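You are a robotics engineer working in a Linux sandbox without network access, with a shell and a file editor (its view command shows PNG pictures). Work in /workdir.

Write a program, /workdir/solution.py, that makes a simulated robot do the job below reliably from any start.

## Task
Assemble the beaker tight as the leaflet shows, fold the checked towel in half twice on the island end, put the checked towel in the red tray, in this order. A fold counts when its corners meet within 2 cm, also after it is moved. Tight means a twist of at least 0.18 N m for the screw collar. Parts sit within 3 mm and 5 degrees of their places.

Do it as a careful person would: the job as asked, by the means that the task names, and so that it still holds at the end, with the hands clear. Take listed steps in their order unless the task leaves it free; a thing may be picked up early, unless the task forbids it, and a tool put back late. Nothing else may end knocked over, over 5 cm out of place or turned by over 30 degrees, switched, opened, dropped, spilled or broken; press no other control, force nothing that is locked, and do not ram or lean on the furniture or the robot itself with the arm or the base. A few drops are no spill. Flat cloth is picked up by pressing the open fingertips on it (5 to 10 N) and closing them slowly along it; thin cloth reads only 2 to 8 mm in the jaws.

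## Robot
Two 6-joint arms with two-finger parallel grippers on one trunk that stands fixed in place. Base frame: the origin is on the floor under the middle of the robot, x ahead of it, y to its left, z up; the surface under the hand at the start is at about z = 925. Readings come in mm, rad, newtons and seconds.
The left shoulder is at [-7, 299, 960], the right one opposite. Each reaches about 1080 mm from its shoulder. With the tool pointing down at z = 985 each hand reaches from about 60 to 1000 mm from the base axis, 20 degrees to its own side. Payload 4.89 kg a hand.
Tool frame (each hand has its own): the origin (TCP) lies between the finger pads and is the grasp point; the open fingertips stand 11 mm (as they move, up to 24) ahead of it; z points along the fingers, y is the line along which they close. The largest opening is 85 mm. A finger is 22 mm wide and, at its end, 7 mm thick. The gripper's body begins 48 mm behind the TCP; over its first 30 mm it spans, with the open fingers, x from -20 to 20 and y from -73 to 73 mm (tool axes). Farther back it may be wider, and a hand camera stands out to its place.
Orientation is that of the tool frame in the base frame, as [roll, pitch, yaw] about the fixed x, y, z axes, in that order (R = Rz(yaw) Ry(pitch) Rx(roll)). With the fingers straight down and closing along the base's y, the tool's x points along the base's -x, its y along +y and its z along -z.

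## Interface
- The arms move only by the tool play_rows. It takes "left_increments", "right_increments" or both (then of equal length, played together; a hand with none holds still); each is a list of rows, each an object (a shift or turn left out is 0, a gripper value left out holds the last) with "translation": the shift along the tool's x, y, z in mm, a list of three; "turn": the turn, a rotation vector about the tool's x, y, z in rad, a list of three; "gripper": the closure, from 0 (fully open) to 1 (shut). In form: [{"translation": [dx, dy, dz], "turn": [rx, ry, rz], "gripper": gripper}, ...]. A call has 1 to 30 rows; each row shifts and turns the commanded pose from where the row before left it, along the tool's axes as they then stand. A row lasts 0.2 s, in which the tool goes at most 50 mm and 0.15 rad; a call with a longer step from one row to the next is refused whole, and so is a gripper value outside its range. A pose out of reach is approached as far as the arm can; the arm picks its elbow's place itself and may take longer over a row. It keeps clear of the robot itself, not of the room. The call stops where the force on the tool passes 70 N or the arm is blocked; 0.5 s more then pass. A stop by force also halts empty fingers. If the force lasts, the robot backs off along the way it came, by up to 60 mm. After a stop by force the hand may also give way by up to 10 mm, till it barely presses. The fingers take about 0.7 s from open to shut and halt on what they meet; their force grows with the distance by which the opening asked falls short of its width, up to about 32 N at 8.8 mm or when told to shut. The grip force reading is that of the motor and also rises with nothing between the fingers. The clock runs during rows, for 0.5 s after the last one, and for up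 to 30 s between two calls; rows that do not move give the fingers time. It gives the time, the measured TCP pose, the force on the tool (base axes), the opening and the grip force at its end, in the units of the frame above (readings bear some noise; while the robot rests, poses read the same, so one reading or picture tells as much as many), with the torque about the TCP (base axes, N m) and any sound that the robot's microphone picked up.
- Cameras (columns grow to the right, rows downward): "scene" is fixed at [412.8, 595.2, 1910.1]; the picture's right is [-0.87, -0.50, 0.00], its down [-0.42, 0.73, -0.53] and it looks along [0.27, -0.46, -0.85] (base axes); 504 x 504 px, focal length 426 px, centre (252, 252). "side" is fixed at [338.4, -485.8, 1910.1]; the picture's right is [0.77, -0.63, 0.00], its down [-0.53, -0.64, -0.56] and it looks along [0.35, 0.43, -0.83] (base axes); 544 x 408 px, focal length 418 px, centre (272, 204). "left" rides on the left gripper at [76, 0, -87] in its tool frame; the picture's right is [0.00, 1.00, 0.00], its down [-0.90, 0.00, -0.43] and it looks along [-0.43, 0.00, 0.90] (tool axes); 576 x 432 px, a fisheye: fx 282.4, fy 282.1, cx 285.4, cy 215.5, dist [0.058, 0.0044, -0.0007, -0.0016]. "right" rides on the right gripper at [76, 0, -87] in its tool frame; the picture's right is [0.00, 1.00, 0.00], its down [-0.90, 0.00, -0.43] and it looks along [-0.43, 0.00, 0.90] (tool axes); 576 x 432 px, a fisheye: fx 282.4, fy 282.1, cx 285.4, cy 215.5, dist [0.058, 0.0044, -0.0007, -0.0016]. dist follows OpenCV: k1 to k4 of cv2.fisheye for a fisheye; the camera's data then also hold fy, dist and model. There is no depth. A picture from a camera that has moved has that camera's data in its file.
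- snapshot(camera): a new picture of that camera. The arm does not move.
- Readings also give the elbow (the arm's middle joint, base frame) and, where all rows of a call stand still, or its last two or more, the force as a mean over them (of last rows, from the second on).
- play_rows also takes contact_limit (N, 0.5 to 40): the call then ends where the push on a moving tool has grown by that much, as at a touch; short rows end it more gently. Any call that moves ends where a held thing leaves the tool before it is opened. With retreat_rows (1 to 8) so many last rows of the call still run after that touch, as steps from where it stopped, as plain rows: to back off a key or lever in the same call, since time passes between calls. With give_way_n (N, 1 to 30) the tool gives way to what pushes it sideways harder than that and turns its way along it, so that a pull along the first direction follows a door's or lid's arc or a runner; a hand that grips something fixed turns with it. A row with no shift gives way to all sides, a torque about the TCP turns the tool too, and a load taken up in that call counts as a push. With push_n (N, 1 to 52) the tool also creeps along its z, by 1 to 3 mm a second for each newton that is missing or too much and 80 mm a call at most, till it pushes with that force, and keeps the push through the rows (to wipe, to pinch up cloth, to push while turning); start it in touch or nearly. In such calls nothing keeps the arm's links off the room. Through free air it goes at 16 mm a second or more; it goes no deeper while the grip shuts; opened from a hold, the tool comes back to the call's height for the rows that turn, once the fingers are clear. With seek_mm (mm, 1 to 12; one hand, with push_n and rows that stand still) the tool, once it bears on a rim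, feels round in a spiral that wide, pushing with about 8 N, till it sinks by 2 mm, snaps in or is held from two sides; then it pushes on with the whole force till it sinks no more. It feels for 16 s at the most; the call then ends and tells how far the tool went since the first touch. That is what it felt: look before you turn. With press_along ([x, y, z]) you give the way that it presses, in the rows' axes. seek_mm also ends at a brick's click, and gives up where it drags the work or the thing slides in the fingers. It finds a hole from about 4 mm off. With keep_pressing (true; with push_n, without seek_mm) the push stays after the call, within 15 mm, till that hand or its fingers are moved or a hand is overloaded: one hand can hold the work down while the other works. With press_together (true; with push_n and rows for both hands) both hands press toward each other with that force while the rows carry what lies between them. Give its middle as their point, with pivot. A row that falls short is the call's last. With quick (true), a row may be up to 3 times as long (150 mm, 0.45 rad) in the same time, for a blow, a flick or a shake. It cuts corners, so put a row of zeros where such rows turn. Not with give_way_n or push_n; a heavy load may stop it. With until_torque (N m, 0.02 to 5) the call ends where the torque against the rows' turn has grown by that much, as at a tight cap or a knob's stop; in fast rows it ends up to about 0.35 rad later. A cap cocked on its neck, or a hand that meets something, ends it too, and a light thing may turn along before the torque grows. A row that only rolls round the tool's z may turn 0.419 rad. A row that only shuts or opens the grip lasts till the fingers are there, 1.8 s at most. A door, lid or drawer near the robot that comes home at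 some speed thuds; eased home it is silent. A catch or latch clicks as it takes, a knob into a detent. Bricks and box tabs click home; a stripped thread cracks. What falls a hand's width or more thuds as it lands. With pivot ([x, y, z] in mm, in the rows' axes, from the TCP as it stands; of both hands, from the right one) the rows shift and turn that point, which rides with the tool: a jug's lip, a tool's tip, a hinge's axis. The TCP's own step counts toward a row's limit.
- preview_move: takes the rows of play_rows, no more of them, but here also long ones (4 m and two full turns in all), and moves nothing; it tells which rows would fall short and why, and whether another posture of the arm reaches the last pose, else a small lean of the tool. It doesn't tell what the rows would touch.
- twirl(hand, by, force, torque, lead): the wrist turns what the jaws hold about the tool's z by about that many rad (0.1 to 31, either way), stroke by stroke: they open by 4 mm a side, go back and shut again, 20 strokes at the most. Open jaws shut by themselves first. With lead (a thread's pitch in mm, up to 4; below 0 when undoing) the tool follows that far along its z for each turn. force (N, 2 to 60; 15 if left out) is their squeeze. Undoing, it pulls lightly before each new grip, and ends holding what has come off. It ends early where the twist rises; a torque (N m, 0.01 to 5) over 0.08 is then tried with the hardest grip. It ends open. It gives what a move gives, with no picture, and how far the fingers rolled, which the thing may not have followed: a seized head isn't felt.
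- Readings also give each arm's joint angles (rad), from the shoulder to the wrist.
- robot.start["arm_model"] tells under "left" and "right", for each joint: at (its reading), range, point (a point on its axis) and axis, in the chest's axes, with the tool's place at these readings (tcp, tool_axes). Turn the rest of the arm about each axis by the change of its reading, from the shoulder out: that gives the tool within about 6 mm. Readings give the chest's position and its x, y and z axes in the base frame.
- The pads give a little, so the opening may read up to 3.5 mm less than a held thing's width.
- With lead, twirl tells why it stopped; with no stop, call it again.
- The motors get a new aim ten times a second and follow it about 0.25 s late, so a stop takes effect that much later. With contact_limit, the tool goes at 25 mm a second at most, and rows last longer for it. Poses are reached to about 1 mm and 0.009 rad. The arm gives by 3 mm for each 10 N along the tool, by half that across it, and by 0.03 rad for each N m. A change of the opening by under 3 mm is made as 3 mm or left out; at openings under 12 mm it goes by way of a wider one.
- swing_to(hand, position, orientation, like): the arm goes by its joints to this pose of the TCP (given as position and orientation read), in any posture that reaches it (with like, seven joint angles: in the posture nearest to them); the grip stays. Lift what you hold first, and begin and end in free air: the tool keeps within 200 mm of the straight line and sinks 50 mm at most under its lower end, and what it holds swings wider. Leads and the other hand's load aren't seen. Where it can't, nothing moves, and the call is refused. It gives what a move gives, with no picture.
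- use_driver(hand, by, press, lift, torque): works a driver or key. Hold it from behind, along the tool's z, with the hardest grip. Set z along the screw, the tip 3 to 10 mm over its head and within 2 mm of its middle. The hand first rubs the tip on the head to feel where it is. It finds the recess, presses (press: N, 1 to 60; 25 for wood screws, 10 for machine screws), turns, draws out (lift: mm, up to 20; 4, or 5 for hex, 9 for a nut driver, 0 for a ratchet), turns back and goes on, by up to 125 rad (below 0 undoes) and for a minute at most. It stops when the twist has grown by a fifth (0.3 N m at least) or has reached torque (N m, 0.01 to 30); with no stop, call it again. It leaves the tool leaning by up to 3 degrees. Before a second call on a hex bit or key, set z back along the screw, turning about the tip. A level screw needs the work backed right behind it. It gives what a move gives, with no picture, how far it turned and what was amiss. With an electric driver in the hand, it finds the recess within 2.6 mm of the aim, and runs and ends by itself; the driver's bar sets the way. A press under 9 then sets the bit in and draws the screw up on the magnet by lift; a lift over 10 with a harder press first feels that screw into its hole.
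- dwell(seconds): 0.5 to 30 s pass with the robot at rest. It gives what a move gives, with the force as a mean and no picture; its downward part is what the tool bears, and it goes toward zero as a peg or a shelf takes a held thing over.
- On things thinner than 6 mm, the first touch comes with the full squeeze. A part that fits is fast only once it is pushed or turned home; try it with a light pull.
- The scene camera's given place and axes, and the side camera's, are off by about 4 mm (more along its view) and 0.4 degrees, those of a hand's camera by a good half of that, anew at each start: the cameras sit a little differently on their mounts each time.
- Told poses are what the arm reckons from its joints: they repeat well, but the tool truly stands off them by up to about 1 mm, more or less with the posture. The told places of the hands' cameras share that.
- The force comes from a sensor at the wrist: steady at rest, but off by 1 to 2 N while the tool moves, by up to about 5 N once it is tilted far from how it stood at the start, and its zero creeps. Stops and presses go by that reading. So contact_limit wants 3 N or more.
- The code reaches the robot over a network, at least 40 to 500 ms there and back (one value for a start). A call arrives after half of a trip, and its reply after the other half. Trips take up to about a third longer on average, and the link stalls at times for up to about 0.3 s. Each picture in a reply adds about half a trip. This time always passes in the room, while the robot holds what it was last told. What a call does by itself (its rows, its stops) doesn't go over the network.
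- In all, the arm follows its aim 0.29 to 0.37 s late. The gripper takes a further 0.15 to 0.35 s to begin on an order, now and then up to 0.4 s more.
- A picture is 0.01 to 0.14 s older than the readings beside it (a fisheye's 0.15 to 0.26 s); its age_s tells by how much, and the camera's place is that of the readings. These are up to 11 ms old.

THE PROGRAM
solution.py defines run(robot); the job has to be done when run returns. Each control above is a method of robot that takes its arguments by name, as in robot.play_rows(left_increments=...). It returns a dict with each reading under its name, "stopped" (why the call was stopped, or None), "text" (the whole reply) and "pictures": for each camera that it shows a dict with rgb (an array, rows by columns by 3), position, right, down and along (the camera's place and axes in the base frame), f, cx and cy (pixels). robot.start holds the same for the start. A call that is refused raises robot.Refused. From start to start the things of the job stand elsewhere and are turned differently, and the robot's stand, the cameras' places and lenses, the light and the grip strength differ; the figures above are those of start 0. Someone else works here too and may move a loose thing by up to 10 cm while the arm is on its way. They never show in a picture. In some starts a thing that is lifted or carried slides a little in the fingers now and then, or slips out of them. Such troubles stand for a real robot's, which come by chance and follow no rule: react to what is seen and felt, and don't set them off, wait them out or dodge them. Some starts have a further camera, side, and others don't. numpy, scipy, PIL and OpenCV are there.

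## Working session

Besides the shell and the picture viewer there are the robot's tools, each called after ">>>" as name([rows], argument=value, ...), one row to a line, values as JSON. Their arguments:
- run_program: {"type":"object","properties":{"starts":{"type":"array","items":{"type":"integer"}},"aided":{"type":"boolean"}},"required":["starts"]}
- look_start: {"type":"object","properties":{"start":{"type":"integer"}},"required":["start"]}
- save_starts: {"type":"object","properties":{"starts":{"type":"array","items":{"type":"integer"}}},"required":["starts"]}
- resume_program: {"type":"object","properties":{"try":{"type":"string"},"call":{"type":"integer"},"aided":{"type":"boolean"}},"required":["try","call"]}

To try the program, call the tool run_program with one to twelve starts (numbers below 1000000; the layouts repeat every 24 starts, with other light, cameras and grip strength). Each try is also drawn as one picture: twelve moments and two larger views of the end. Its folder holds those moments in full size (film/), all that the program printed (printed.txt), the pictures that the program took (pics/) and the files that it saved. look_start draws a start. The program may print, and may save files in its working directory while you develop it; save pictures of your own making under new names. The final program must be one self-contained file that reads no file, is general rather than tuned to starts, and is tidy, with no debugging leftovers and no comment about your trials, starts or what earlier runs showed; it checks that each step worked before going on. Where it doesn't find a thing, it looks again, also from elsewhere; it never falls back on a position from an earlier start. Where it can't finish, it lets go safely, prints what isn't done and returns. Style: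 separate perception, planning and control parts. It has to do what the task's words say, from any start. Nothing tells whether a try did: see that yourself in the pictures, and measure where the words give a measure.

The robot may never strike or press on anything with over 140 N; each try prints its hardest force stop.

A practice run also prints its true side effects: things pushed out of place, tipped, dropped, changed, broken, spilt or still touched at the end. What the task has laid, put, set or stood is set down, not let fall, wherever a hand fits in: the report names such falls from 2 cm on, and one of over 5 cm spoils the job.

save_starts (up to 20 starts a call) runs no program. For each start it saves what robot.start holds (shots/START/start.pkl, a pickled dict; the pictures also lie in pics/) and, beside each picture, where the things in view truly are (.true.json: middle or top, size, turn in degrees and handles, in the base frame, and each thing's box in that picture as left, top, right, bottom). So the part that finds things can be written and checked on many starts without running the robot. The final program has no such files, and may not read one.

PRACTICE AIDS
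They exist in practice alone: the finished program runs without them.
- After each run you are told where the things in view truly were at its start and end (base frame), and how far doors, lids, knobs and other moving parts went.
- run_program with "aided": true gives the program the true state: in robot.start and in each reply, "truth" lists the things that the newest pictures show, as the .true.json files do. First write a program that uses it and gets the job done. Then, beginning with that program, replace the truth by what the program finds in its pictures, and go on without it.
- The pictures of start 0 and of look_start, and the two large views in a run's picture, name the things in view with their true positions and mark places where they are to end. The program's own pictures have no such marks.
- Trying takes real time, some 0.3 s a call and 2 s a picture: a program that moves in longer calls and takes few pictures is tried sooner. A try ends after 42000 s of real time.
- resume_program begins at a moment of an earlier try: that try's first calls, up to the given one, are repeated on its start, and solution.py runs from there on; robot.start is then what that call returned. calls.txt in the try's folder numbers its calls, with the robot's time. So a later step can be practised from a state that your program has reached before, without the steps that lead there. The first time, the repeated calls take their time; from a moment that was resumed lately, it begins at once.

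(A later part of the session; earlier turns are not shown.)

```bash
cd /workdir && cat dev/src/d2_towel.py
```

```text
class Folder:
    """Folds the towel and lays it in the tray."""

    LEAST_OPENING = {1: 0.8, 2: 4.2}

    def __init__(self, rig, scene):
        self.rig, self.scene = rig, scene
        self.around = np.array([720.0, 50, TABLE])
        self.loose_way = X + Y
        self.edge = None

    def finish(self):
        """Look at the towel and do the step that it calls for, till it lies folded in the tray."""
        steps, margin = {0: self.fold_away, 1: self.fold_across, 2: self.lay_in_tray}, 11
        for _ in range(10):
            towel, tray = self.survey(), self.scene.tray
            if towel.folds is None:
                raise Trouble('the towel lies crumpled')
            if towel.folds == 2 and tray.outside(towel.corners).max() < -margin:
                return
            try:
                if tray.outside(towel.centre) < 0:
                    self.centre_in_tray(towel)
                    margin = 2
                else:
                    steps[towel.folds](towel)
            except Trouble:
                self.put_back()
        raise Trouble('the towel does not get folded and into the tray')

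    def go(self, hand, goal, step=45.0):
        if hand.pose.p[2] < TABLE + 110:
            hand.rise(TABLE + 120 - hand.pose.p[2])
        hand.go(goal, self.scene.obstacles(), step=step, least=TABLE + 120)

    def park(self, hand):
        self.go(hand, Pose(at_height(hand.arm.points[0] + 340 * X, 1230), pointing_down()))

    def stand_clear(self):
        for hand in (self.rig.left, self.rig.right):
            if hand.pose.p[2] < TABLE + 250:
                self.park(hand)

    def look_at(self, target):
        """Look down on a place with the nearer hand, once the other one is out of its way."""
        hand, other = sorted((self.rig.left, self.rig.right), key=lambda one: norm(one.arm.points[0] - target))
        goal = looking_at(at_height(target, TABLE), 0, 400, hand.mount, hand.arm, 0.2, 0.36)
        if abs(other.pose.p[1] - goal.p[1]) < 300 or (other.pose.p - goal.p)[1] * other.arm.points[0][1] < 0:
            self.park(other)
        self.go(hand, goal)
        return hand.look()

    def survey(self):
        """Look from above, from elsewhere if need be, and give the towel's outline; the tray is noted too."""
        for shift in (0 * X, -120 * X, 100 * X, 200 * Y, -200 * Y):
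            middle = np.clip(self.around + shift, [450, -250, 0], [820, 300, TABLE])
            views = [self.look_at(middle + aside * Y) for aside in (-170, 170)]
            self.scene.tray = find_tray(views) or self.scene.tray
            towel = find_towel(views)
            if towel:
                self.around = towel.centre
                if towel.whole and self.scene.tray:
                    return towel
        raise Trouble('the towel or the tray is not to be seen')

    def carry(self, ways, step, least=0.8):
        """Take hands with cloth in them through lists of poses; least is what their fingers have to read."""
        if not self.rig.follow(ways, step) or min(hand.opening for hand in ways) < least:
            raise Trouble('the towel has left the fingers')

    def pinch(self, pinches):
        """Press the open fingertips on the towel's edge, and slowly close the outer one toward the inner one."""
        rig = self.rig
        for hand, pinch in pinches.items():
            hand.set_opening(pinch.opening)
            self.go(hand, pinch.astride(100))
        rig.follow({hand: [pinch.astride(35)] for hand, pinch in pinches.items()}, 20)
        for hand, pinch in pinches.items():
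            seen = find_corner([hand.look()], pinch.corner, (pinch.inward, pinch.along), (110, 130))
            if seen is None:
                raise Trouble('the towel is not where it was')
            pinch.corner = seen + (pinch.corner - seen) @ pinch.along * pinch.along
        for height in (24, 20):
            rig.follow({hand: [pinch.astride(height)] for hand, pinch in pinches.items()}, 8)
        unloaded = {hand: hand.tipping(pinch.inward) for hand, pinch in pinches.items()}
        rig.follow({hand: [pinch.astride(6 + pinch.thickness)] for hand, pinch in pinches.items()}, 8)
        rig.play({hand: [STILL] * 8 for hand in pinches}, push_n=10)
        self.balance(pinches, unloaded)
        for _ in range(3):
            if rig.play({hand: self.closing(pinch, hand.opening) for hand, pinch in pinches.items()}, push_n=10):
                break
        rig.set_openings(pinches, 0)

    def balance(self, pinches, unloaded):
        """Lean the hands till both fingertips bear: the inner one on the cloth, the outer one on the island."""
        for _ in range(4):
            excess = {hand: hand.tipping(pinch.inward) - unloaded[hand] + 1 for hand, pinch in pinches.items()}
            DEBUG('    balance', *[x for hand in pinches for x in (excess[hand], pinches[hand].thickness, hand.read('ft_force')[2])])
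            if max(map(abs, excess.values())) < 3:
                return
            rows = {}
            for hand, pinch in pinches.items():
                before = pinch.astride(0)
                pinch.thickness += np.clip(0.08 * excess[hand], -0.7, 0.7)
                rows[hand] = rows_along([before, pinch.astride(0)]) + [STILL] * 4
            self.rig.play(rows, push_n=10)

    @staticmethod
    def closing(pinch, opening):
        openings = np.linspace(max(min(opening, pinch.opening), 12), 12, int((pinch.opening - 12) / 3.3) + 1)
        rows = rows_along([pinch.astride(0, width) for width in np.r_[openings, 5]])
        return [dict(row, gripper=closure(width)) for row, width in zip(rows, np.r_[openings[1:], 0])] + [STILL] * 3

    def let_go(self, strokes):
        """Open the fingers, stroke the end of the cloth out with them, and press it flat."""
        rig = self.rig
        rig.set_openings(strokes, 30)
        rig.follow({hand: [hand.pose.shifted(stroke)] for hand, stroke in strokes.items()}, 8)
        rig.play({hand: [STILL] * 7 for hand in strokes}, push_n=7)
        rig.follow({hand: [hand.pose.shifted(100 * Z)] for hand in strokes}, 15)

    def put_back(self):
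        """Lower what the fingers still hold, and open them."""
        for hand in (self.rig.left, self.rig.right):
            if 0.8 < hand.opening < 20:
                hand.move(hand.pose.shifted((TABLE + 40 - hand.pose.p[2]) * Z), step=10, contact_limit=5)
            hand.set_opening(50)
            hand.rise(60)

    def fold(self, pinches, length, drag):
        """Pinch an edge, draw the towel straight, and lay that edge on the opposite one."""
        self.pinch(pinches)
        first = next(iter(pinches.values()))
        inward, run, least = first.inward, length - first.taken + 2, self.LEAST_OPENING[first.layers]
        low, spread, down = 10 + 12 * first.layers, 4 * (len(pinches) - 1), 4 + 4 * first.layers
        for pinch in pinches.values():
            pinch.corner = pinch.corner - spread * pinch.along
        for ahead, height in ((-10, low + 6), (-drag, low)):
            try:
                self.carry({hand: [pinch.pose(height, ahead)] for hand, pinch in pinches.items()}, 9, least)
            except Trouble:
                self.rig.follow({hand: [pinch.pose(down, ahead)] for hand, pinch in pinches.items()}, 8)
                return self.let_go({hand: -pinch.taken * inward for hand, pinch in pinches.items()})
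        self.around = self.around + (length / 4 - drag) * inward
        self.carry({hand: [pinch.pose(height, ahead - drag) for ahead, height in rising(run)]
                    for hand, pinch in pinches.items()}, 12)
        views, ends = [hand.look() for hand in pinches], {}
        for hand, pinch in pinches.items():
            start = pinch.point - drag * inward
            supposed = start + run * inward - pinch.inset * pinch.along
            seen = find_corner(views, supposed, (-inward, pinch.along), (run / 2 - 40, 140))
            end = (supposed if seen is None else seen) + pinch.inset * pinch.along
            ends[hand] = end - (length + 2 - (end - start) @ inward) * inward
        self.carry({hand: [tips_at(ends[hand] + ahead * inward, height, inward, pinch.side)
                           for ahead, height in landing(run, down)] for hand, pinch in pinches.items()}, 9)
        self.let_go({hand: (pinch.taken + 11) * inward - 1.5 * spread * pinch.along for hand, pinch in pinches.items()})

    def fold_away(self, towel):
        """The first fold: the near edge onto the far one, after the towel is drawn out from beside the board."""
        inward, corners = towel.forward, towel.corners
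        pinches = {self.rig.right: Pinch(corners[0], inward, towel.leftward, 18, -1, 46, 1),
                   self.rig.left: Pinch(corners[3], inward, -towel.leftward, 18, 1, 46, 1)}
        beside = (corners[1] - self.scene.board.corners[3]) @ inward
        drag = np.clip(min(beside - 20, corners[[0, 3], 0].min() - 270), 50, 300)
        self.fold(pinches, towel.size[0], drag)

    def fold_across(self, towel):
        """The second fold: the right end onto the left one, after that is drawn clear of the tray."""
        corners = towel.corners
        hand, other = sorted((self.rig.left, self.rig.right),
                             key=lambda one: norm((corners - one.arm.points[0])[:, :2]).max())
        self.park(other)
        pinch = Pinch(corners[1], towel.leftward, -towel.forward, towel.size[0] / 2 - 5, 1, 50, 2)
        self.loose_way = corners[2] - towel.centre - towel.size[1] / 4 * towel.leftward
        self.fold({hand: pinch}, towel.size[1], 70)

    def locate_edge(self):
        hand = self.rig.left
        for x in (440, 540, 360):
            self.go(hand, Pose(np.array([x, 0, 1200.0]), pointing_down(np.pi / 2)))
            self.edge = find_edge(hand.look())
            if self.edge:
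                return
        raise Trouble('the edge of the island is not to be seen')

    def slide(self, poses):
        """Press the open fingertips on the folded towel, and move it over the top with them."""
        hand = self.rig.left
        hand.set_opening(WIDEST)
        self.go(hand, poses[0].shifted(130 * Z))
        hand.move(poses[0].shifted(45 * Z), step=25)
        hand.move(poses[0].shifted(15 * Z), step=10)
        hand.play([STILL] * 9, push_n=7)
        hand.play(rows_along(poses) + [STILL] * 2, push_n=7)
        hand.rise(130)

    def bring_to_edge(self, towel):
        """Slide the folded towel till its four corners stand out over the island's edge, and give their place."""
        hand, centre, corner = self.rig.left, towel.centre, towel.corner_toward(self.loose_way)
        hand.set_opening(WIDEST)
        if self.edge is None:
            self.locate_edge()
        for _ in range(6):
            turn = rotvec(turn_onto(corner - centre, -X))[2]
            poses = sliding(centre, edge_place(centre, self.edge), turn)
            if abs(turn) > 0.5:
                self.go(hand, poses[0].shifted(130 * Z))
            view = hand.look()
            towel = find_towel([view], rises=[8])
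            if not towel or towel.folds != 2:
                break
            centre, corner = towel.centre, towel.corner_toward(self.loose_way)
            edge = find_edge(view)
            self.edge = edge if edge and abs(edge - self.edge) < 8 else self.edge
            self.around, self.loose_way = centre, corner - centre
            turn, goal = rotvec(turn_onto(corner - centre, -X))[2], edge_place(centre, self.edge)
            if abs(turn) < 0.15 and abs(self.edge - corner[0] - OVERHANG) < 6 and abs(goal[1] - centre[1]) < 15:
                return corner
            self.slide(sliding(centre, goal, turn))
            centre, corner, self.loose_way = goal, goal - STACK_DIAGONAL / 2 * X, -X
            self.around = centre
            self.go(hand, Pose(goal + [-30, -40, 170], pointing_down(np.pi / 2)))
        raise Trouble('the towel does not come to the edge')

    def take_by_faces(self, corner):
        """Set the upper fingertip on the corners, and close the lower one from below. Gives the place of the hold."""
        hand, pitch = self.rig.left, Transfer.LIFTING[0][2]
        hold = np.array([self.edge - 2, corner[1], TABLE + 7])
        above = by_faces(hold + [-27, 0, 33], 0, pitch, 70)
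        hand.set_opening(70)
        self.go(hand, above.shifted(90 * Z))
        hand.move(above, step=15)
        hand.trim(above)
        if hand.move(by_faces(hold, 0, pitch, 70), step=5, contact_limit=10):
            openings = np.r_[np.linspace(70, 12, 12), 5]
            rows = rows_along([by_faces(hold, 0, pitch, width) for width in openings])
            hand.play([dict(row, gripper=closure(width)) for row, width in zip(rows, openings[1:])] + [STILL] * 3)
            hand.set_opening(0)
            if 3.5 < hand.opening < 10:
                return hold
        hand.move(backed_off(hand.pose, 10))
        hand.set_opening(30)
        hand.move(backed_off(hand.pose, 60), step=8)
        raise Trouble('the fingers have missed the corners')

    def lay_in_tray(self, towel):
        """Take the folded towel by its four corners and lay it lengthwise in the tray."""
        hand, scene = self.rig.left, self.scene
        self.park(self.rig.right)
        corner = self.bring_to_edge(towel)
        transfer = Transfer(self.take_by_faces(corner), corner)
        lifting = transfer.lifting(hand.arm)
        self.carry({hand: lifting[:1]}, 8)
        self.carry({hand: lifting[1:]}, 14)
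        for _ in range(3):
            poses, known = transfer.laying(scene.tray, hand.arm), scene.tray
            hand.travel(poses[0], poses[0].p[2], 18)
            scene.tray = find_tray([hand.look()], long_axis(known)) or known
            if norm(scene.tray.centre - known.centre) < 12:
                break
        self.around, self.loose_way = scene.tray.centre, at_height(poses[-1].p - poses[0].p, 0)
        self.carry({hand: poses[1:]}, 10)
        hand.set_opening(16)
        hand.move(backed_off(hand.pose, 45), step=6)
        hand.rise(100)

    def centre_in_tray(self, towel):
        tray = self.scene.tray
        turn = rotvec(turn_onto(long_axis(towel), long_axis(tray)))[2]
        self.slide(sliding(towel.centre, at_height(tray.centre, towel.centre[2]), turn))
```

```bash
cd /workdir && cat dev/src/d1_beaker.py
```

```text
@dataclass
class Load:
    """A part between the fingers: its pose in the tool frame, the opening that it reads, and the one asked for."""
    shape: Shape
    held: Pose
    width: float
    asked: float


class Handler:
    """Finds, takes and puts down the beaker's parts with one hand."""

    LONGEST_SLIDE = 45.0

    def __init__(self, hand, scene):
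        self.hand, self.scene, self.load = hand, scene, None

    def go(self, goal, step=45.0):
        self.hand.go(goal, self.scene.obstacles(), self.load and self.load.held(self.load.shape.points), step)

    def look(self):
        view = self.hand.look()
        view.carried = [(self.load.shape, view.tool @ self.load.held)] if self.load else []
        return view

    def views_of(self, target, distance, yaws):
        views = []
        for yaw in yaws:
            self.go(looking_at(target, yaw, distance + 60 * bool(self.load), self.hand.mount, self.hand.arm))
            if not self.load and self.hand.opening < WIDEST - 5:
                self.hand.set_opening(WIDEST)
            views.append(self.look())
        return views

    def search(self, shape, views, centre, radius, toppled=True):
        floors = [TABLE, BOARD_TOP] + [BOARD_TOP + RING_ON_POST] * (shape is RING)
        return Finder(shape, views, self.scene.others(shape)).search(centre, radius, floors, toppled)

    def survey(self):
        """Find the board, what stands around it and, as far as they show, the parts."""
        scene = self.scene
        for middle in ([760, -330], [700, -450], [700, -150]):
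            views = self.views_of(at_height(middle, TABLE), 400, (0.9, -0.9, 0))
            scene.board = find_board(views)
            if scene.board:
                break
        else:
            raise Trouble('the board with the parts is not to be seen')
        scene.clutter = find_clutter(views)
        for shape in (RING, CUP, COLLAR, POST, SPOUT, COVER):
            pose, support = scene.likeliest(shape, self.search(shape, views, scene.board.centre, 200, toppled=False))
            if support > shape.sure:
                scene.note(shape, pose)

    def close_views(self, shape):
        """Two near views of a shape, from the side on which less stands in the way."""
        middle = self.scene.poses[shape](shape.middle)
        offsets = self.scene.obstacles(shape, *self.scene.fitted) - middle
        in_way = lambda yaw: np.sum(norm(offsets - np.outer(offsets[:, 2], Z - 0.5 * heading(yaw))) < 45)
        yaws = min([(0.9, -0.9), (1.7, 0), (0, -1.7)], key=lambda pair: sum(map(in_way, pair)))
        return self.views_of(middle, 230 + 0.4 * shape.height, yaws)

    def confirm(self, shape):
        """Look from near by where a shape is noted, and correct the note. Gives the views if it is there."""
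        scene = self.scene
        for _ in range(3):
            views, noted = self.close_views(shape), scene.poses[shape]
            finder = Finder(shape, views, scene.hiding(shape))
            fits = finder.follow(noted, (0, 10, 20) if scene.on_cup(shape) else (0,))
            pose, support = scene.likeliest(shape, fits + self.search(shape, views, noted.p, 110))
            if shape is CUP and pose.axis[2] > 0.999:
                pose, support = finder.refine(scene.standing(pose), [3, 3, 0.1], 1e-4, (3, 2, 1, 1))
            if support < shape.sure - 0.1:
                break
            scene.note(shape, pose)
            if norm(pose(shape.middle) - noted(shape.middle)) < 30:
                return views if support > shape.sure else None
        return None

    def locate(self, shape):
        """Find a shape, if need be by looking round for it, and give two near views of it."""
        scene = self.scene
        last = scene.poses[shape].p if shape in scene.poses else scene.board.centre
        places = [last, scene.board.centre] + [last + 260 * heading(a) for a in np.radians([90, -90, 180, 45, -45])]
        views = shape in scene.poses and self.confirm(shape)
        while places and not views:
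            place = at_height(np.clip(places.pop(0)[:2], [430, -650], [850, 100]), TABLE)
            fits = self.search(shape, self.views_of(place, 380, (0.9, 0, -0.9)), place, 230)
            pose, support = scene.likeliest(shape, fits)
            if support > shape.sure - 0.1:
                scene.note(shape, pose)
                views = self.confirm(shape)
        if not views:
            raise Trouble(f'the {shape.name} is not to be found')
        return views

    def still_there(self, shape, view):
        return Finder(shape, [view], self.scene.hiding(shape)).support(self.scene.poses[shape]) > 0.12

    def check_load(self):
        """Measure how the held part sits in the fingers, and give the view."""
        view, load = self.look(), self.load
        pose, support = Finder(load.shape, [view]).refine_held(view.tool @ load.held, view.tool)
        if abs(self.hand.opening - load.width) > 4 or support < 0.1:
            self.abandon()
            raise Trouble(f'the {load.shape.name} has slipped')
        change = norm(pose(load.shape.points) - view.tool(load.held(load.shape.points))).max()
        if support > 0.2 and (change > 2.5 or not load.shape.round):
            if load.shape.round and angle_between(pose.axis, view.tool.R @ load.held.axis) < 0.04:
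                pose = Pose(pose(load.shape.middle), view.tool.R @ load.held.R) @ Pose(-load.shape.middle)
            load.held, view.carried = view.tool.inverse() @ pose, [(load.shape, pose)]
        return view

    def take(self, shape, grip, views):
        """Close the fingers on a located shape and lift it a little."""
        hand, scene, first = self.hand, self.scene, self.scene.poses[shape]
        hand.set_opening(grip.opening)
        brink = 8 + tip_ahead(grip.opening) - (grip.tool.inverse()(shape.points)[:, 2].min() if shape.round else 0)
        self.go(backed_off(first @ grip.tool, brink + 30))
        hand.move(backed_off(first @ grip.tool, brink), step=5, contact_limit=6)
        last = self.look()
        pose, _ = Finder(shape, views + [last], scene.hiding(shape)).settled(first)
        if shape.round:
            pose = Pose(pose.p, turn_onto(first.axis, pose.axis) @ first.R)
        scene.poses[shape], tool = pose, pose @ grip.tool
        if self.still_there(shape, last):
            hand.trim(backed_off(tool, brink))
            if hand.move(tool, step=5, contact_limit=6) or norm(hand.pose.p - tool.p) < 2.5:
                asked = grip.width - 3 if shape is COVER else 0
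                hand.set_opening(asked)
                if max(asked + 1, grip.width - 3.5) < hand.opening < grip.width + 3.5:
                    held = hand.pose.inverse() @ pose if shape.round else grip.held.inverse()
                    self.load = Load(shape, held, hand.opening, asked)
                    del scene.poses[shape]
                    hand.rise(18)
                    return self.check_load()
                hand.set_opening(grip.opening)
        scene.misses.append(tool)
        hand.move(backed_off(tool, brink + 30), step=20)
        raise Trouble(f'the fingers have missed the {shape.name}')

    def tool_for(self, target):
        return target @ self.load.held.inverse()

    def lower_onto(self, target, beyond):
        """Lower the held part from just above to a pose, and on till it touches. Gives how far above it stops."""
        self.hand.move(self.tool_for(target).shifted(-beyond * Z), step=2.5, contact_limit=4)
        return self.height_over(target)

    def height_over(self, target):
        return self.hand.pose(self.load.held.p)[2] - target.p[2]

    def release(self):
        load, self.load = self.load, None
        self.scene.note(load.shape, self.hand.pose @ load.held)
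        self.hand.set_opening(load.width + 16)
        self.hand.move(backed_off(self.hand.pose, 55), step=15)

    def put_down(self, target):
        self.go(self.tool_for(target).shifted(25 * Z), 25)
        self.check_load()
        self.hand.trim(self.tool_for(target).shifted(10 * Z))
        self.lower_onto(target, 15)
        self.release()

    def set_down_blindly(self):
        """Lower the held part onto the island, however far it may have slid down in the fingers."""
        hand, load, slide = self.hand, self.load, self.LONGEST_SLIDE * Z
        pose = hand.pose @ load.held
        with suppress(Trouble):
            target = self.within_reach(restings(load.shape, pose.R, self.scene.free_spot(120)))
            lowest = hand.pose.inverse()(pose(load.shape.points) - slide)
            hand.go(self.tool_for(target).shifted(slide), self.scene.obstacles(), lowest, 20)
        pose = hand.pose @ load.held
        self.lower_onto(resting(load.shape, pose.R, at_height(pose(load.shape.middle), TABLE)), 3)
        self.release()

    def abandon(self):
        """Set down what still hangs in the fingers; where they have lost it, note where to look for it."""
        load, scene = self.load, self.scene
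        if load and self.hand.opening > load.asked + 1:
            self.set_down_blindly()
        elif load:
            shape, pose, self.load = load.shape, self.hand.pose @ load.held, None
            over_cup = shape is not CUP and norm((pose.p - scene.poses[CUP].p)[:2]) < 25
            scene.note(shape, scene.seat(shape, pose.R) if over_cup else resting(shape, np.eye(3), at_height(pose.p, TABLE)))

    def fetch(self, shape):
        """Have a part in the hand, held so that it can be fitted. One that lies awkwardly is first laid anew."""
        arm, scene = self.hand.arm, self.scene
        if self.load and self.load.shape is shape:
            return self.check_load()
        self.abandon()
        for _ in range(4):
            views = self.locate(shape)
            pose, spot = scene.poses[shape], scene.free_spot(130, shape)
            grip = choose_grip(shape, pose, grips_for(shape), scene, arm)
            if grip:
                return self.take(shape, grip, views)
            plan = turning(shape, pose, spot, scene, arm) or righting(shape, pose, spot, scene, arm)
            if plan:
                self.lay_anew(shape, *plan, views)
            else:
                self.make_room(shape)
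        raise Trouble(f'the {shape.name} cannot be taken as it lies')

    def lay_anew(self, shape, grip, target, views):
        try:
            self.take(shape, grip, views)
            self.put_down(target)
        finally:
            self.abandon()

    def make_room(self, shape):
        """Take away the loose part that stands nearest to a shape."""
        arm, scene = self.hand.arm, self.scene

        def distance(other):
            return norm(scene.poses[other](other.middle) - scene.poses[shape](shape.middle))

        other = min((other for other, _ in scene.others(shape, POST, CUP, *scene.fitted)), key=distance, default=None)
        views = other and distance(other) < 130 and self.locate(other)
        grip = views and distance(other) < 130 and choose_grip(other, scene.poses[other], grips_for(other), scene, arm)
        if not grip:
            raise Trouble(f'the {shape.name} cannot be taken as it lies')
        self.take(other, grip, views)
        self.put_down(self.upright_at(scene.free_spot(130) + other.height * Z))

    def within_reach(self, targets):
        """The first of these poses that the arm can bring the held part to."""
        for target in targets:
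            tool = self.tool_for(target)
            if self.hand.arm.reaches(tool, tool.shifted(90 * Z), obstacles=self.scene.obstacles()):
                return target
        raise Trouble(f'the place of the {self.load.shape.name} is out of reach')

    def upright_at(self, place):
        """A pose of the held part with its top at that place."""
        return self.within_reach(Pose(place, R) for R in upright_turns(self.load.shape, self.load.held, self.hand.pose))


class Assembler(Handler):
    """Puts the beaker together."""

    ENTRY = {RING: 22, SPOUT: 9, COLLAR: 10, COVER: 8}
    WISHED_TWIST, LEAST_TWIST = 0.30, 0.22

    def __init__(self, hand, scene):
        super().__init__(hand, scene)
        self.cup_aside = self.tight = False

    def assemble(self):
        """Work through the leaflet; after a mishap, go on from where things then stand."""
        self.survey()
        for tries_left in reversed(range(16)):
            try:
                return self.carry_on()
            except Trouble:
                if not tries_left:
                    raise

    def carry_on(self):
        if not self.cup_aside or self.scene.poses[CUP].axis[2] < 0.999:
            self.stand_cup_aside()
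        for shape in (RING, SPOUT, COLLAR):
            if shape not in self.scene.fitted:
                self.fit(shape)
        if not self.tight:
            self.tighten()
            self.tight = True
        self.close_cover()

    def stand_cup_aside(self):
        """Stand the cup on the bare island, where the hand has room and the towel will pass it by."""
        self.cup_aside = False
        self.fetch(CUP)
        self.put_down(self.upright_at(self.scene.free_spot(110) + CUP.height * Z))
        self.cup_aside = True

    def aim(self, shape):
        """Bring the held part just over its seat on the cup, and give that seat."""
        scene, views = self.scene, []
        for rise, aside in ((55, 90), (8, 0)):
            seat = self.upright_at(scene.seat(shape).p)
            tool = self.tool_for(seat)
            self.go(tool.shifted((self.ENTRY[shape] + rise) * Z + aside * at_height(tool.R[:, 1], 0)), 25)
            views.append(self.check_load())
            cup, support = Finder(CUP, views, scene.others(CUP)).refine(scene.poses[CUP], [3, 3, 0.2], 1e-4)
            scene.note(CUP, cup if support > 0.2 else scene.poses[CUP])
            if support < 0.2 or not self.still_there(CUP, views[-1]):
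                self.locate(CUP)
                raise Trouble('the cup keeps moving')
        seat = scene.seat(shape, seat.R)
        self.hand.trim(self.tool_for(seat).shifted((self.ENTRY[shape] + 3) * Z))
        return seat

    def hook_on(self, seat, low):
        """Start the held part on the rim slantwise, and give its seat as it then lies."""
        hand = self.hand
        above, beside, drawn, level = hooking(seat, MOUTHS[self.load.shape], low)
        hand.rise(6)
        hand.move(self.tool_for(above), step=5)
        hand.trim(self.tool_for(above))
        hand.move(self.tool_for(beside), step=1.0, contact_limit=3)
        dip = self.height_over(drawn) * Z
        hand.move(self.tool_for(drawn.shifted(dip + 0.3 * Z)), step=1.0)
        hand.move(*(self.tool_for(drawn.toward(level, share).shifted(dip)) for share in np.linspace(0.2, 1, 5)))
        return Pose(at_height(level.p, seat.p[2]), seat.R)

    def slip_on(self, seat):
        """Lower the held part onto its seat; slantwise, where it catches on the rim."""
        hand, shape = self.hand, self.load.shape
        ahead = unit(at_height(hand.pose.R[:, 0] * np.sign(hand.pose.R[0, 0]), 0))
        for low in (None, ahead, np.cross(Z, ahead), -ahead):
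            if self.lower_onto(seat if low is None else self.hook_on(seat, low), 3) > 2.5:
                if shape is not RING:
                    hand.press(10)
                    hand.ease()
                if self.height_over(seat) > 2.5:
                    self.check_load()
            if self.height_over(seat) < 4:
                return
        hand.rise(30)
        self.abandon()
        raise Trouble(f'the {shape.name} does not go onto the cup')

    def put_on(self, shape):
        self.fetch(shape)
        self.slip_on(self.aim(shape))
        self.release()

    def sits(self, shape):
        """Look whether a part that is supposed to be on the cup sits in its place there."""
        scene = self.scene
        if not scene.on_cup(shape):
            return False
        views = self.locate(CUP)
        seat = scene.seat(shape, scene.poses[shape].R)
        pose, support = Finder(shape, views).settled(seat)
        if support < 0.25 or norm(pose.p - seat.p) > 4.5 or angle_between(pose.axis, Z) > 0.1:
            return False
        scene.poses[shape] = Pose(seat.p, pose.R)
        return True

    def fit(self, shape):
        """Put a part on the cup, and see that it sits there."""
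        if not self.sits(shape):
            self.put_on(shape)
            if not self.sits(shape):
                raise Trouble(f'the {shape.name} does not sit in its place')
        self.scene.fitted.append(shape)

    def grip_collar(self):
        """Grip the collar by its upper step, with the wrist turned back for a long stroke."""
        hand, top = self.hand, self.scene.poses[COLLAR].p
        bearing = np.arctan2(*(top - hand.arm.points[0])[1::-1])
        tool = Pose(top + (tip_ahead(COLLAR_STEP_WIDTH) - COLLAR_STEP_HEIGHT + 1.5) * Z, pointing_down(bearing + 2.2))
        hand.set_opening(70)
        self.go(tool.shifted(35 * Z))
        if self.still_there(CUP, self.look()) and hand.move(tool.shifted(3 * Z), step=5, contact_limit=6):
            hand.trim(tool)
            hand.set_opening(0)
            if abs(hand.opening - COLLAR_STEP_WIDTH) < 2.5:
                return
            hand.set_opening(70)
        hand.rise(40)
        self.locate(CUP)
        raise Trouble('the fingers have missed the collar')

    def tighten(self):
        """Screw the collar down. The fingertips push on its ledge, which keeps the cup from turning along."""
        hand, scene = self.hand, self.scene
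        for _ in range(4):
            self.grip_collar()
            rest, twist = hand.read('moment')[2], 0.0
            hand.press(35)
            if not hand.play([{'turn': [0, 0, 0.15]}] * 30, push_n=35, until_torque=0.08):
                hand.press(52)
                for _ in range(11):
                    hand.play([{'turn': [0, 0, 0.025]}] * 3, push_n=52)
                    twist = max(twist, hand.read('moment')[2] - rest)
                    if twist > self.WISHED_TWIST:
                        break
            hand.ease()
            top = hand.pose.p + (COLLAR_STEP_HEIGHT - tip_ahead(COLLAR_STEP_WIDTH)) * Z
            scene.note(CUP, Pose(at_height(top, scene.poses[CUP].p[2])))
            scene.poses[COLLAR] = Pose(top)
            hand.set_opening(70)
            hand.rise(35)
            if twist > self.LEAST_TWIST and top[2] - scene.poses[CUP].p[2] < TIGHT_COLLAR + 1.8:
                return
        raise Trouble('the collar does not come tight')

    def close_cover(self):
        """Put the cover on and press it home with the fingertips, till it snaps."""
        hand = self.hand
        self.fetch(COVER)
        hand.rig.sounds = ''
        self.put_on(COVER)
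        if 'snap' in hand.rig.sounds:
            return
        tool = Pose(self.scene.poses[COVER].p + tip_ahead(10) * Z, pointing_down())
        self.go(tool.shifted(25 * Z))
        hand.set_opening(10)
        if self.still_there(CUP, self.look()):
            hand.trim(tool.shifted(10 * Z))
            hand.move(tool.shifted(-5 * Z), step=2.5, contact_limit=4)
            for force in (15, 30, 42, 52):
                hand.press(force, 8)
                if 'snap' in hand.rig.sounds:
                    break
            hand.ease()
        snapped = 'snap' in hand.rig.sounds
        hand.rise(60)
        hand.set_opening(WIDEST)
        if not snapped:
            self.locate(CUP)
            raise Trouble('the cover does not snap on')
```

```bash
cd /workdir && cat dev/src/b1_view.py dev/src/b2_parts.py
```

```text
# ======================================================================================================
# Perception
# ======================================================================================================


def ramp(values, low, high):
    return np.clip((values - low) / (high - low), 0, 1)


def sample(image, uv):
    """The image's values at pixel places of any array shape."""
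    flat = np.asarray(uv, np.float32).reshape(-1, 2)
    padded = np.vstack([flat, np.zeros((-len(flat) % 512, 2), np.float32)]).reshape(-1, 512, 2)
    values = cv2.remap(image, padded, None, cv2.INTER_LINEAR, borderMode=cv2.BORDER_REPLICATE)
    return values.reshape((-1,) + image.shape[2:])[:len(flat)].reshape(uv.shape[:-1] + image.shape[2:])


class View:
    """A picture of a hand camera. Colours are taken relative to that of the island's top."""

    def __init__(self, picture, tool, opening, mount=None, cast=None):
        u, _, vt = np.linalg.svd(np.array([picture['right'], picture['down'], picture['along']], float).T)
        self.tool, self.carried = tool, []
        self.camera = Pose(np.array(picture['position'], float), u @ vt) if mount is None else tool @ mount
        self.focal = np.array([picture['f'], picture['fy']])
        self.centre = np.array([picture['cx'], picture['cy']])
        self.bend = np.r_[np.array(picture['dist'])[::-1], 1]
        self.rgb = cv2.GaussianBlur(np.asarray(picture['rgb'], np.float32), (0, 0), 0.7) + 4
        self.size = self.rgb.shape[:2]
        rows, columns = np.indices(self.size)
        margin = np.minimum.reduce([rows, columns, self.size[0] - 1 - rows, self.size[1] - 1 - columns]) < 4
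        fingers = cv2.dilate(self.mask([self.tool(piece) for piece in gripper_pieces(opening)]), np.ones((7, 7)))
        self.free = (fingers == 0) & ~margin & (np.hypot(columns - self.centre[0], rows - self.centre[1]) < 300)
        self.cast = self.top_colour() if cast is None else cast
        logs = np.log(self.rgb / self.cast)
        self.red, self.blue = logs[..., 0] - logs[..., 1], logs[..., 2] - logs[..., 1]
        plain = self.free & (np.hypot(self.red, self.blue) < 0.05) & (np.abs(logs[..., 1]) < 0.5)
        self.light = logs[..., 1] - (np.median(logs[..., 1][plain]) if plain.sum() > 2000 else 0)
        r, g, b = np.moveaxis(self.rgb / self.cast, 2, 0)
        self.colour = np.dstack([0.5 * g, 1.5 * (r - g), 1.5 * (b - g)]).astype(np.float32)
        self._tints = {}

    def top_colour(self):
        """The commonest dull colour near the middle of the picture."""
        middle = np.s_[20:240, 120:-120]
        pixels = self.rgb[middle][self.free[middle]]
        chroma = np.log(pixels[:, [0, 2]] / pixels[:, [1]])
        dull = (norm(chroma - [0.05, -0.05]) < 0.2) & (pixels.max(axis=1) < 250) & (pixels[:, 1] > 70)
        near = norm(chroma - np.median(chroma[dull], axis=0)) < 0.05
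        return np.median(pixels[dull & near], axis=0)

    def project(self, points):
        local = (points - self.camera.p) @ self.camera.R
        off = np.hypot(local[..., 0], local[..., 1]) + 1e-9
        angle = np.minimum(np.arctan2(off, local[..., 2]), 1.5)
        return self.centre + self.focal * local[..., :2] * (angle * np.polyval(self.bend, angle ** 2) / off)[..., None]

    def mask(self, pieces):
        image = np.zeros(self.size, np.uint8)
        for piece in pieces:
            cv2.fillConvexPoly(image, cv2.convexHull(np.int32(np.round(16 * self.project(piece)))), 1, shift=4)
        return image

    def tint(self, name):
        """A map that rises by 1 or more from the background to a thing of that colour."""
        if name not in self._tints:
            self._tints[name] = np.float32(TINTS[name](self.red, self.blue, self.light))
        return self._tints[name]

    def sees(self, hidden=()):
        """1 where the picture shows the room; 0 at the fingers and at the given (shape, pose) pairs."""
        covered = self.mask([pose(piece) for shape, pose in hidden for piece in shape.pieces])
        return np.float32(self.free & (cv2.dilate(covered, np.ones((5, 5))) == 0))


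TINTS = {
    'teal': lambda red, blue, light: 2 * ramp(blue - red, 0.2, 0.8) * ramp(blue, -0.15, -0.05),
    'yellow': lambda red, blue, light: 2 * ramp(-blue - 1.5 * np.abs(red - 0.05), 0.2, 0.7),
    'white': lambda red, blue, light: -np.hypot(np.hypot(red, blue) / 0.08, np.minimum(light - 0.35, 0) / 0.12),
    'clear': lambda red, blue, light: -np.hypot(np.hypot(red + 0.06, blue - 0.07) / 0.025, (light - 0.15) / 0.12),
    'light': lambda red, blue, light: light / 0.25,
}


@dataclass
class Outline:
    """Points on a thing's edge as a view shows it, with the picture's direction out of the thing."""
    points: np.ndarray
    uv: np.ndarray
    outward: np.ndarray

    def only(self, keep):
        return Outline(self.points[keep], self.uv[keep], self.outward[keep])


def marked_edges(view, points, along, outward):
    uv = view.project(points)
    normal = unit(view.project(points + along) - uv) @ [[0, 1], [-1, 0]]
    flip = np.sign(np.sum(normal * (view.project(points + outward) - uv), axis=1))
    return Outline(points, uv, normal * flip[:, None])


def outline(view, shape, pose, spacing=3.0):
    """The silhouette of a shape, with a point about every so many pixels."""
    hulls, points, normals = [], [], []
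    for piece in shape.pieces:
        corners = pose(piece)
        uv = view.project(corners)
        order = cv2.convexHull(np.float32(uv), returnPoints=False)[:, 0]
        corners, uv = corners[order], uv[order]
        hulls.append(uv)
        sides = np.roll(uv, -1, axis=0) - uv
        run = np.r_[0, np.cumsum(norm(sides))]
        stops = np.arange((0.618 * len(hulls)) % 1 * spacing, run[-1], spacing)
        k = np.searchsorted(run, stops, side='right') - 1
        share = ((stops - run[k]) / norm(sides[k]))[:, None]
        points.append(corners[k] + share * (np.roll(corners, -1, axis=0)[k] - corners[k]))
        normals.append(unit(sides[k]) @ [[0, -1], [1, 0]])
    points, normals = np.vstack(points), np.vstack(normals)
    edge = Outline(points, view.project(points), normals)
    origin = np.vstack(hulls).min(axis=0) - 3
    canvas = np.zeros(np.int32(3 * (np.vstack(hulls).max(axis=0) - origin + 3))[::-1], np.uint8)
    for hull in hulls:
        cv2.fillConvexPoly(canvas, np.int32(np.round(48 * (hull - origin))), 1, shift=4)
    outside = [sample(canvas, 3 * (edge.uv + gap * normals - origin)) == 0 for gap in (0.7, 2.0)]
    return edge.only(outside[0] & outside[1])


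def hole_rim(view, shape, pose):
    rim = circle(shape.hole, 0, 24)
    facing = not -0.75 < pose.axis @ unit(view.camera.p - pose.p) < 0.3
    edge = marked_edges(view, pose(rim), unit(np.cross(Z, rim)) @ pose.R.T, -unit(rim) @ pose.R.T)
    return edge.only(np.full(len(rim), facing))


def edge_offsets(view, tint, seen, edge, reach):
    """For each outline point: how far out the picture's edge lies (pixels), how sure that is, and if it can be seen."""
    steps = np.arange(-int(4 * reach) - 5, int(4 * reach) + 6) / 2
    lines = edge.uv[:, None] + steps[:, None] * edge.outward[:, None]
    colour, tints, clear = sample(view.colour, lines), sample(tint, lines), sample(seen, lines)
    slope = norm(colour[:, 2:] - colour[:, :-2])[:, 1:-1]
    fall = np.tanh(np.maximum(tints[:, :-6] - tints[:, 6:], 0)) * (clear[:, 3:-3] > 0.5)
    before, here, after = slope[:, :-2], slope[:, 1:-1], slope[:, 2:]
    merit = fall * ((here > before) & (here >= after)) * here ** 0.4 * np.exp(-0.5 * (steps[3:-3] / reach) ** 2)
    pick = np.arange(len(merit)), merit.argmax(axis=1)
    bulge = before[pick] - 2 * here[pick] + after[pick] - 1e-9
    offset = steps[3:-3][pick[1]] + np.clip(0.25 * (before[pick] - after[pick]) / bulge, -0.5, 0.5)
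    return offset, fall[pick] * (merit[pick] > 0), clear[:, len(steps) // 2] > 0.5


def align(edges_of, pose, spread, reaches, pivot=None):
    """Move a pose till the edges that edges_of(pose) lists lie on those of the pictures.

    edges_of gives (view, tint, seen, outline) tuples. spread holds the doubt about the given pose: three shifts
    and three turns along its own axes. Returns the pose and the share of its edges that the pictures confirm.
    """
    start, change, support = pose, np.zeros(6), 0.0
    pivot = np.zeros(3) if pivot is None else pivot
    for reach in reaches:
        normal, pull, found, count = np.diag(1 / np.square(spread)), -change / np.square(spread), 0.0, 0.0
        for view, tint, seen, edge in edges_of(pose):
            if len(edge.uv) == 0:
                continue
            offset, sure, visible = edge_offsets(view, tint, seen, edge, reach)
            shift = np.stack([np.sum((view.project(edge.points + d) - edge.uv) * edge.outward, axis=1)
                              for d in start.R.T], axis=1)
            slopes = np.c_[shift, np.cross((edge.points - pose(pivot)) @ start.R, shift)]
            weight = sure * visible / (1 + (offset / (0.6 * reach)) ** 2) ** 2 / (0.7 * reach) ** 2
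            normal = normal + slopes.T @ (slopes * weight[:, None])
            pull = pull + slopes.T @ (weight * offset)
            found += np.sum(sure * visible * np.exp(-0.5 * (offset / 0.9) ** 2))
            count += visible.sum() + 0.1 * (~visible).sum()
        change = change + np.linalg.solve(normal, pull)
        R = turned(change[3:])
        pose, support = start @ Pose(change[:3] + pivot - R @ pivot, R), found / (count + 5)
    return pose, support


def calibrate(view):
    """The hand camera's pose in the tool frame, from where it shows the open finger pads."""
    gap, run = WIDEST / 2, np.linspace(-24, 4, 15)
    marks = []
    for side in (-1, 1):
        marks += [((-10.6, side * gap, z), Z, X) for z in run]
        marks += [((x, side * gap, 10.3), X, -Z) for x in np.linspace(-6, 6, 9)]
        marks += [((11.4, side * (gap + 1.2), z), Z, -side * Y) for z in run]
        marks += [((11.4, side * (gap + 6.5), z), Z, side * Y) for z in run[:10]]
        marks += [((11.4, side * (gap + y), -26.8), Y, -Z) for y in np.linspace(2.5, 5.5, 5)]
    points, along, darker = (np.array(column, float) for column in zip(*marks))
    tint, everywhere = view.tint('light'), np.ones(view.size, np.float32)

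    def edges_of(tool):
        return [(view, tint, everywhere, marked_edges(view, tool(points), along @ tool.R.T, darker @ tool.R.T))]

    def contrast(shift):
        edge = edges_of(view.tool.shifted(view.camera.R @ shift))[0][3]
        return np.tanh(sample(tint, edge.uv - 2 * edge.outward) - sample(tint, edge.uv + 2 * edge.outward)).mean()

    shifts = box(np.arange(-6, 6.1, 1.5), np.arange(-6, 6.1, 1.5), np.arange(-15, 15.1, 3))
    tool = view.tool.shifted(view.camera.R @ max(shifts, key=contrast))
    lens = (view.tool.inverse() @ view.camera).p
    tool, support = align(edges_of, tool, [3, 3, 3, 0.003, 0.003, 0.003], (3, 2, 1.5, 1, 1, 1), lens)
    return tool.inverse() @ view.camera, support


def edges_in(view, shape, pose, spacing=3.0):
    edge = outline(view, shape, pose, spacing)
    if not shape.hole:
        return edge
    rim = hole_rim(view, shape, pose)
    return Outline(*(np.vstack(pair) for pair in zip(vars(edge).values(), vars(rim).values())))


def grid(centre, radius, step):
    run = np.arange(-(radius // step), radius // step + 1) * step
    return box(run, run, [0]) + centre


def peaks(scores, places, count, apart):
    """The indices of the best places, no two of them close together."""
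    scores, best = scores.copy(), []
    while len(best) < count and scores.max() > 0:
        best.append(scores.argmax())
        scores[norm(places - places[best[-1]]) < apart] = 0
    return best


class Finder:
    """Finds the pose of one shape in a set of views; what the other known things cover is left out."""

    def __init__(self, shape, views, others=()):
        self.shape = shape
        self.sights = [(view, view.tint(shape.tint),
                        view.sees([*others, *(load for load in view.carried if load[0] is not shape)])) for view in views]

    def scan(self, R, places):
        """For each place of the shape's origin: how much more like the shape it looks just inside than outside."""
        middle = places.mean(axis=0)
        total, seen_share = np.zeros(len(places)), np.zeros(len(places))
        for view, tint, seen in self.sights:
            ahead = (middle - view.camera.p) @ view.camera.R
            if ahead[2] < 0.3 * norm(ahead):
                continue
            scale = view.focal[0] / norm(ahead)
            edge = outline(view, self.shape, Pose(middle, R), (5 if self.shape.round else 8) * scale)
            uv = view.project(np.float32(edge.points) + np.float32(places - middle)[:, None])
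            gap = np.float32(2.5 * scale * edge.outward)
            visible = sample(seen, uv)
            total += np.mean(visible * np.tanh(sample(tint, uv - gap) - sample(tint, uv + gap)), axis=1)
            seen_share += visible.mean(axis=1)
        return total / (seen_share + 0.2 * len(self.sights))

    def refine(self, pose, shift=6.0, turn=0.25, reaches=(4, 3, 2, 1.5, 1, 1)):
        spread = np.r_[np.broadcast_to(shift, 3), np.broadcast_to(turn, 3)]
        return align(lambda at: [(*sight, edges_in(sight[0], self.shape, at)) for sight in self.sights],
                     pose, spread, reaches, self.shape.middle)

    def settled(self, pose):
        """Refine a pose; a round thing that stands nearly upright is taken to stand upright."""
        pose, support = self.refine(pose)
        if self.shape.round and angle_between(pose.axis, Z) < 0.13:
            upright = Pose(pose(self.shape.middle) - self.shape.middle)
            return self.refine(upright, 3.0, 1e-4, (2, 1, 1))
        return pose, support

    def postures(self, tilts):
        for tilt in np.radians(tilts):
            level = abs(np.sin(tilt)) < 0.01
            if self.shape.round:
                turns = np.linspace(0, 2 * np.pi, 1 if level else 8 if tilt < 1 else 24, endpoint=False)
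            else:
                turns = np.arange(0, np.pi if level else 2 * np.pi, np.pi / 14)
            yield from (turned(turn * Z) @ turned(tilt * X) for turn in turns)

    def likely_places(self, centre, radius, floors):
        """A few places on the island where the shape's middle may be."""
        if self.shape.tint in ('teal', 'yellow'):
            places = np.vstack([grid(at_height(centre, z), radius + 40, 5) for z in floors[0] + np.arange(10, 90, 15)])
            looks = [(sample(cv2.GaussianBlur(tint * seen, (0, 0), 2), uv), sample(seen, uv))
                     for view, tint, seen in self.sights for uv in [view.project(places)]]
            hits, visible = np.moveaxis(np.array(looks), 1, 0)
            agreed = np.where(visible > 0.5, hits, 2).min(axis=0) * (visible.sum(axis=0) > min(1.5, len(hits) - 0.5))
            side = int(np.sqrt(len(places) / 6))
            scores = ndimage.gaussian_filter(agreed.reshape(6, side, side).max(axis=0), 2 if self.shape.round else 5)
            places = places[:side * side]
            return places[peaks(scores.ravel() - 0.25 * scores.max() - 0.01, places, 3, 45)]
        tiles = grid(at_height(centre, self.shape.height), radius + 55, 114)
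        places = [grid(tile + floor * Z, 56, 3.5) for tile in tiles for floor in floors]
        scores, places = np.concatenate([self.scan(np.eye(3), tile) for tile in places]), np.vstack(places)
        return places[peaks(scores, places, 5, 25)]

    def guess(self, R, spot, floors):
        """The best pose near a spot for the shape so turned, with its score."""
        lift = -(self.shape.points @ R[2]).min() * Z - at_height(R @ self.shape.middle, 0)
        around = (12, 3) if self.shape.round and R[2, 2] > 0.7 else (28, 4)
        places = np.vstack([grid(at_height(spot, floor) + lift, *around) for floor in floors])
        scores = self.scan(R, places)
        return Pose(places[scores.argmax()], R), scores.max()

    def search(self, centre, radius, floors, toppled=False):
        """Poses within about that radius, each with its support, for a shape that rests at one of the given heights."""
        spots, fits = self.likely_places(centre, radius, floors), []
        for tilts in [self.shape.tilts] + [[tilt] for tilt in self.shape.toppled if toppled]:
            guesses = [self.guess(R, spot, floors) for spot in spots for R in self.postures(tilts)]
            fits += [self.settled(pose) for pose, _ in sorted(guesses, key=lambda guess: -guess[1])[:4]]
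        return fits

    def follow(self, pose, rises=(0,)):
        """Such poses for a shape that should still be about where it was, or higher by one of the rises."""
        layers = [grid(pose.p + rise * Z, 8, 2) for rise in rises]
        return [self.settled(Pose(places[self.scan(pose.R, places).argmax()], pose.R)) for places in layers]

    def support(self, pose):
        return self.refine(pose, 1e-3, 1e-5, (1.5,))[1]

    def refine_held(self, pose, tool):
        """The pose of a thing between the pads: it can only have slid down and swung in their plane."""
        across = tool.R[:, 1]
        down = unit(across[2] * across - Z)
        offset = Pose(pose(self.shape.middle), np.c_[np.cross(across, down), across, down]).inverse() @ pose
        spread = [0.1, 0.3, 4, 1e-4, 0.02, 1e-4] if self.shape.round else [2, 1, 2, 0.05, 0.05, 0.05]

        def fit(slide, swing):
            guess = tool @ Pose(np.zeros(3), turned(swing * Y)) @ tool.inverse() @ pose.shifted(slide * down)
            centre, support = align(lambda at: [(*sight, edges_in(sight[0], self.shape, at @ offset)) for sight in self.sights],
                                    guess @ offset.inverse(), spread, (4, 3, 2, 1.5, 1, 1))
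            return centre @ offset, support

        plain = max((fit(slide, 0) for slide in (0, 4, 8, 12)), key=lambda found: found[1])
        if plain[1] > 0.55:
            return plain
        swung = max((fit(slide, swing) for slide in (0, 5, 10) for swing in (-0.08, 0.08, -0.18, 0.18, -0.3, 0.3)),
                    key=lambda found: found[1])
        return swung if swung[1] > plain[1] + 0.15 else plain
```

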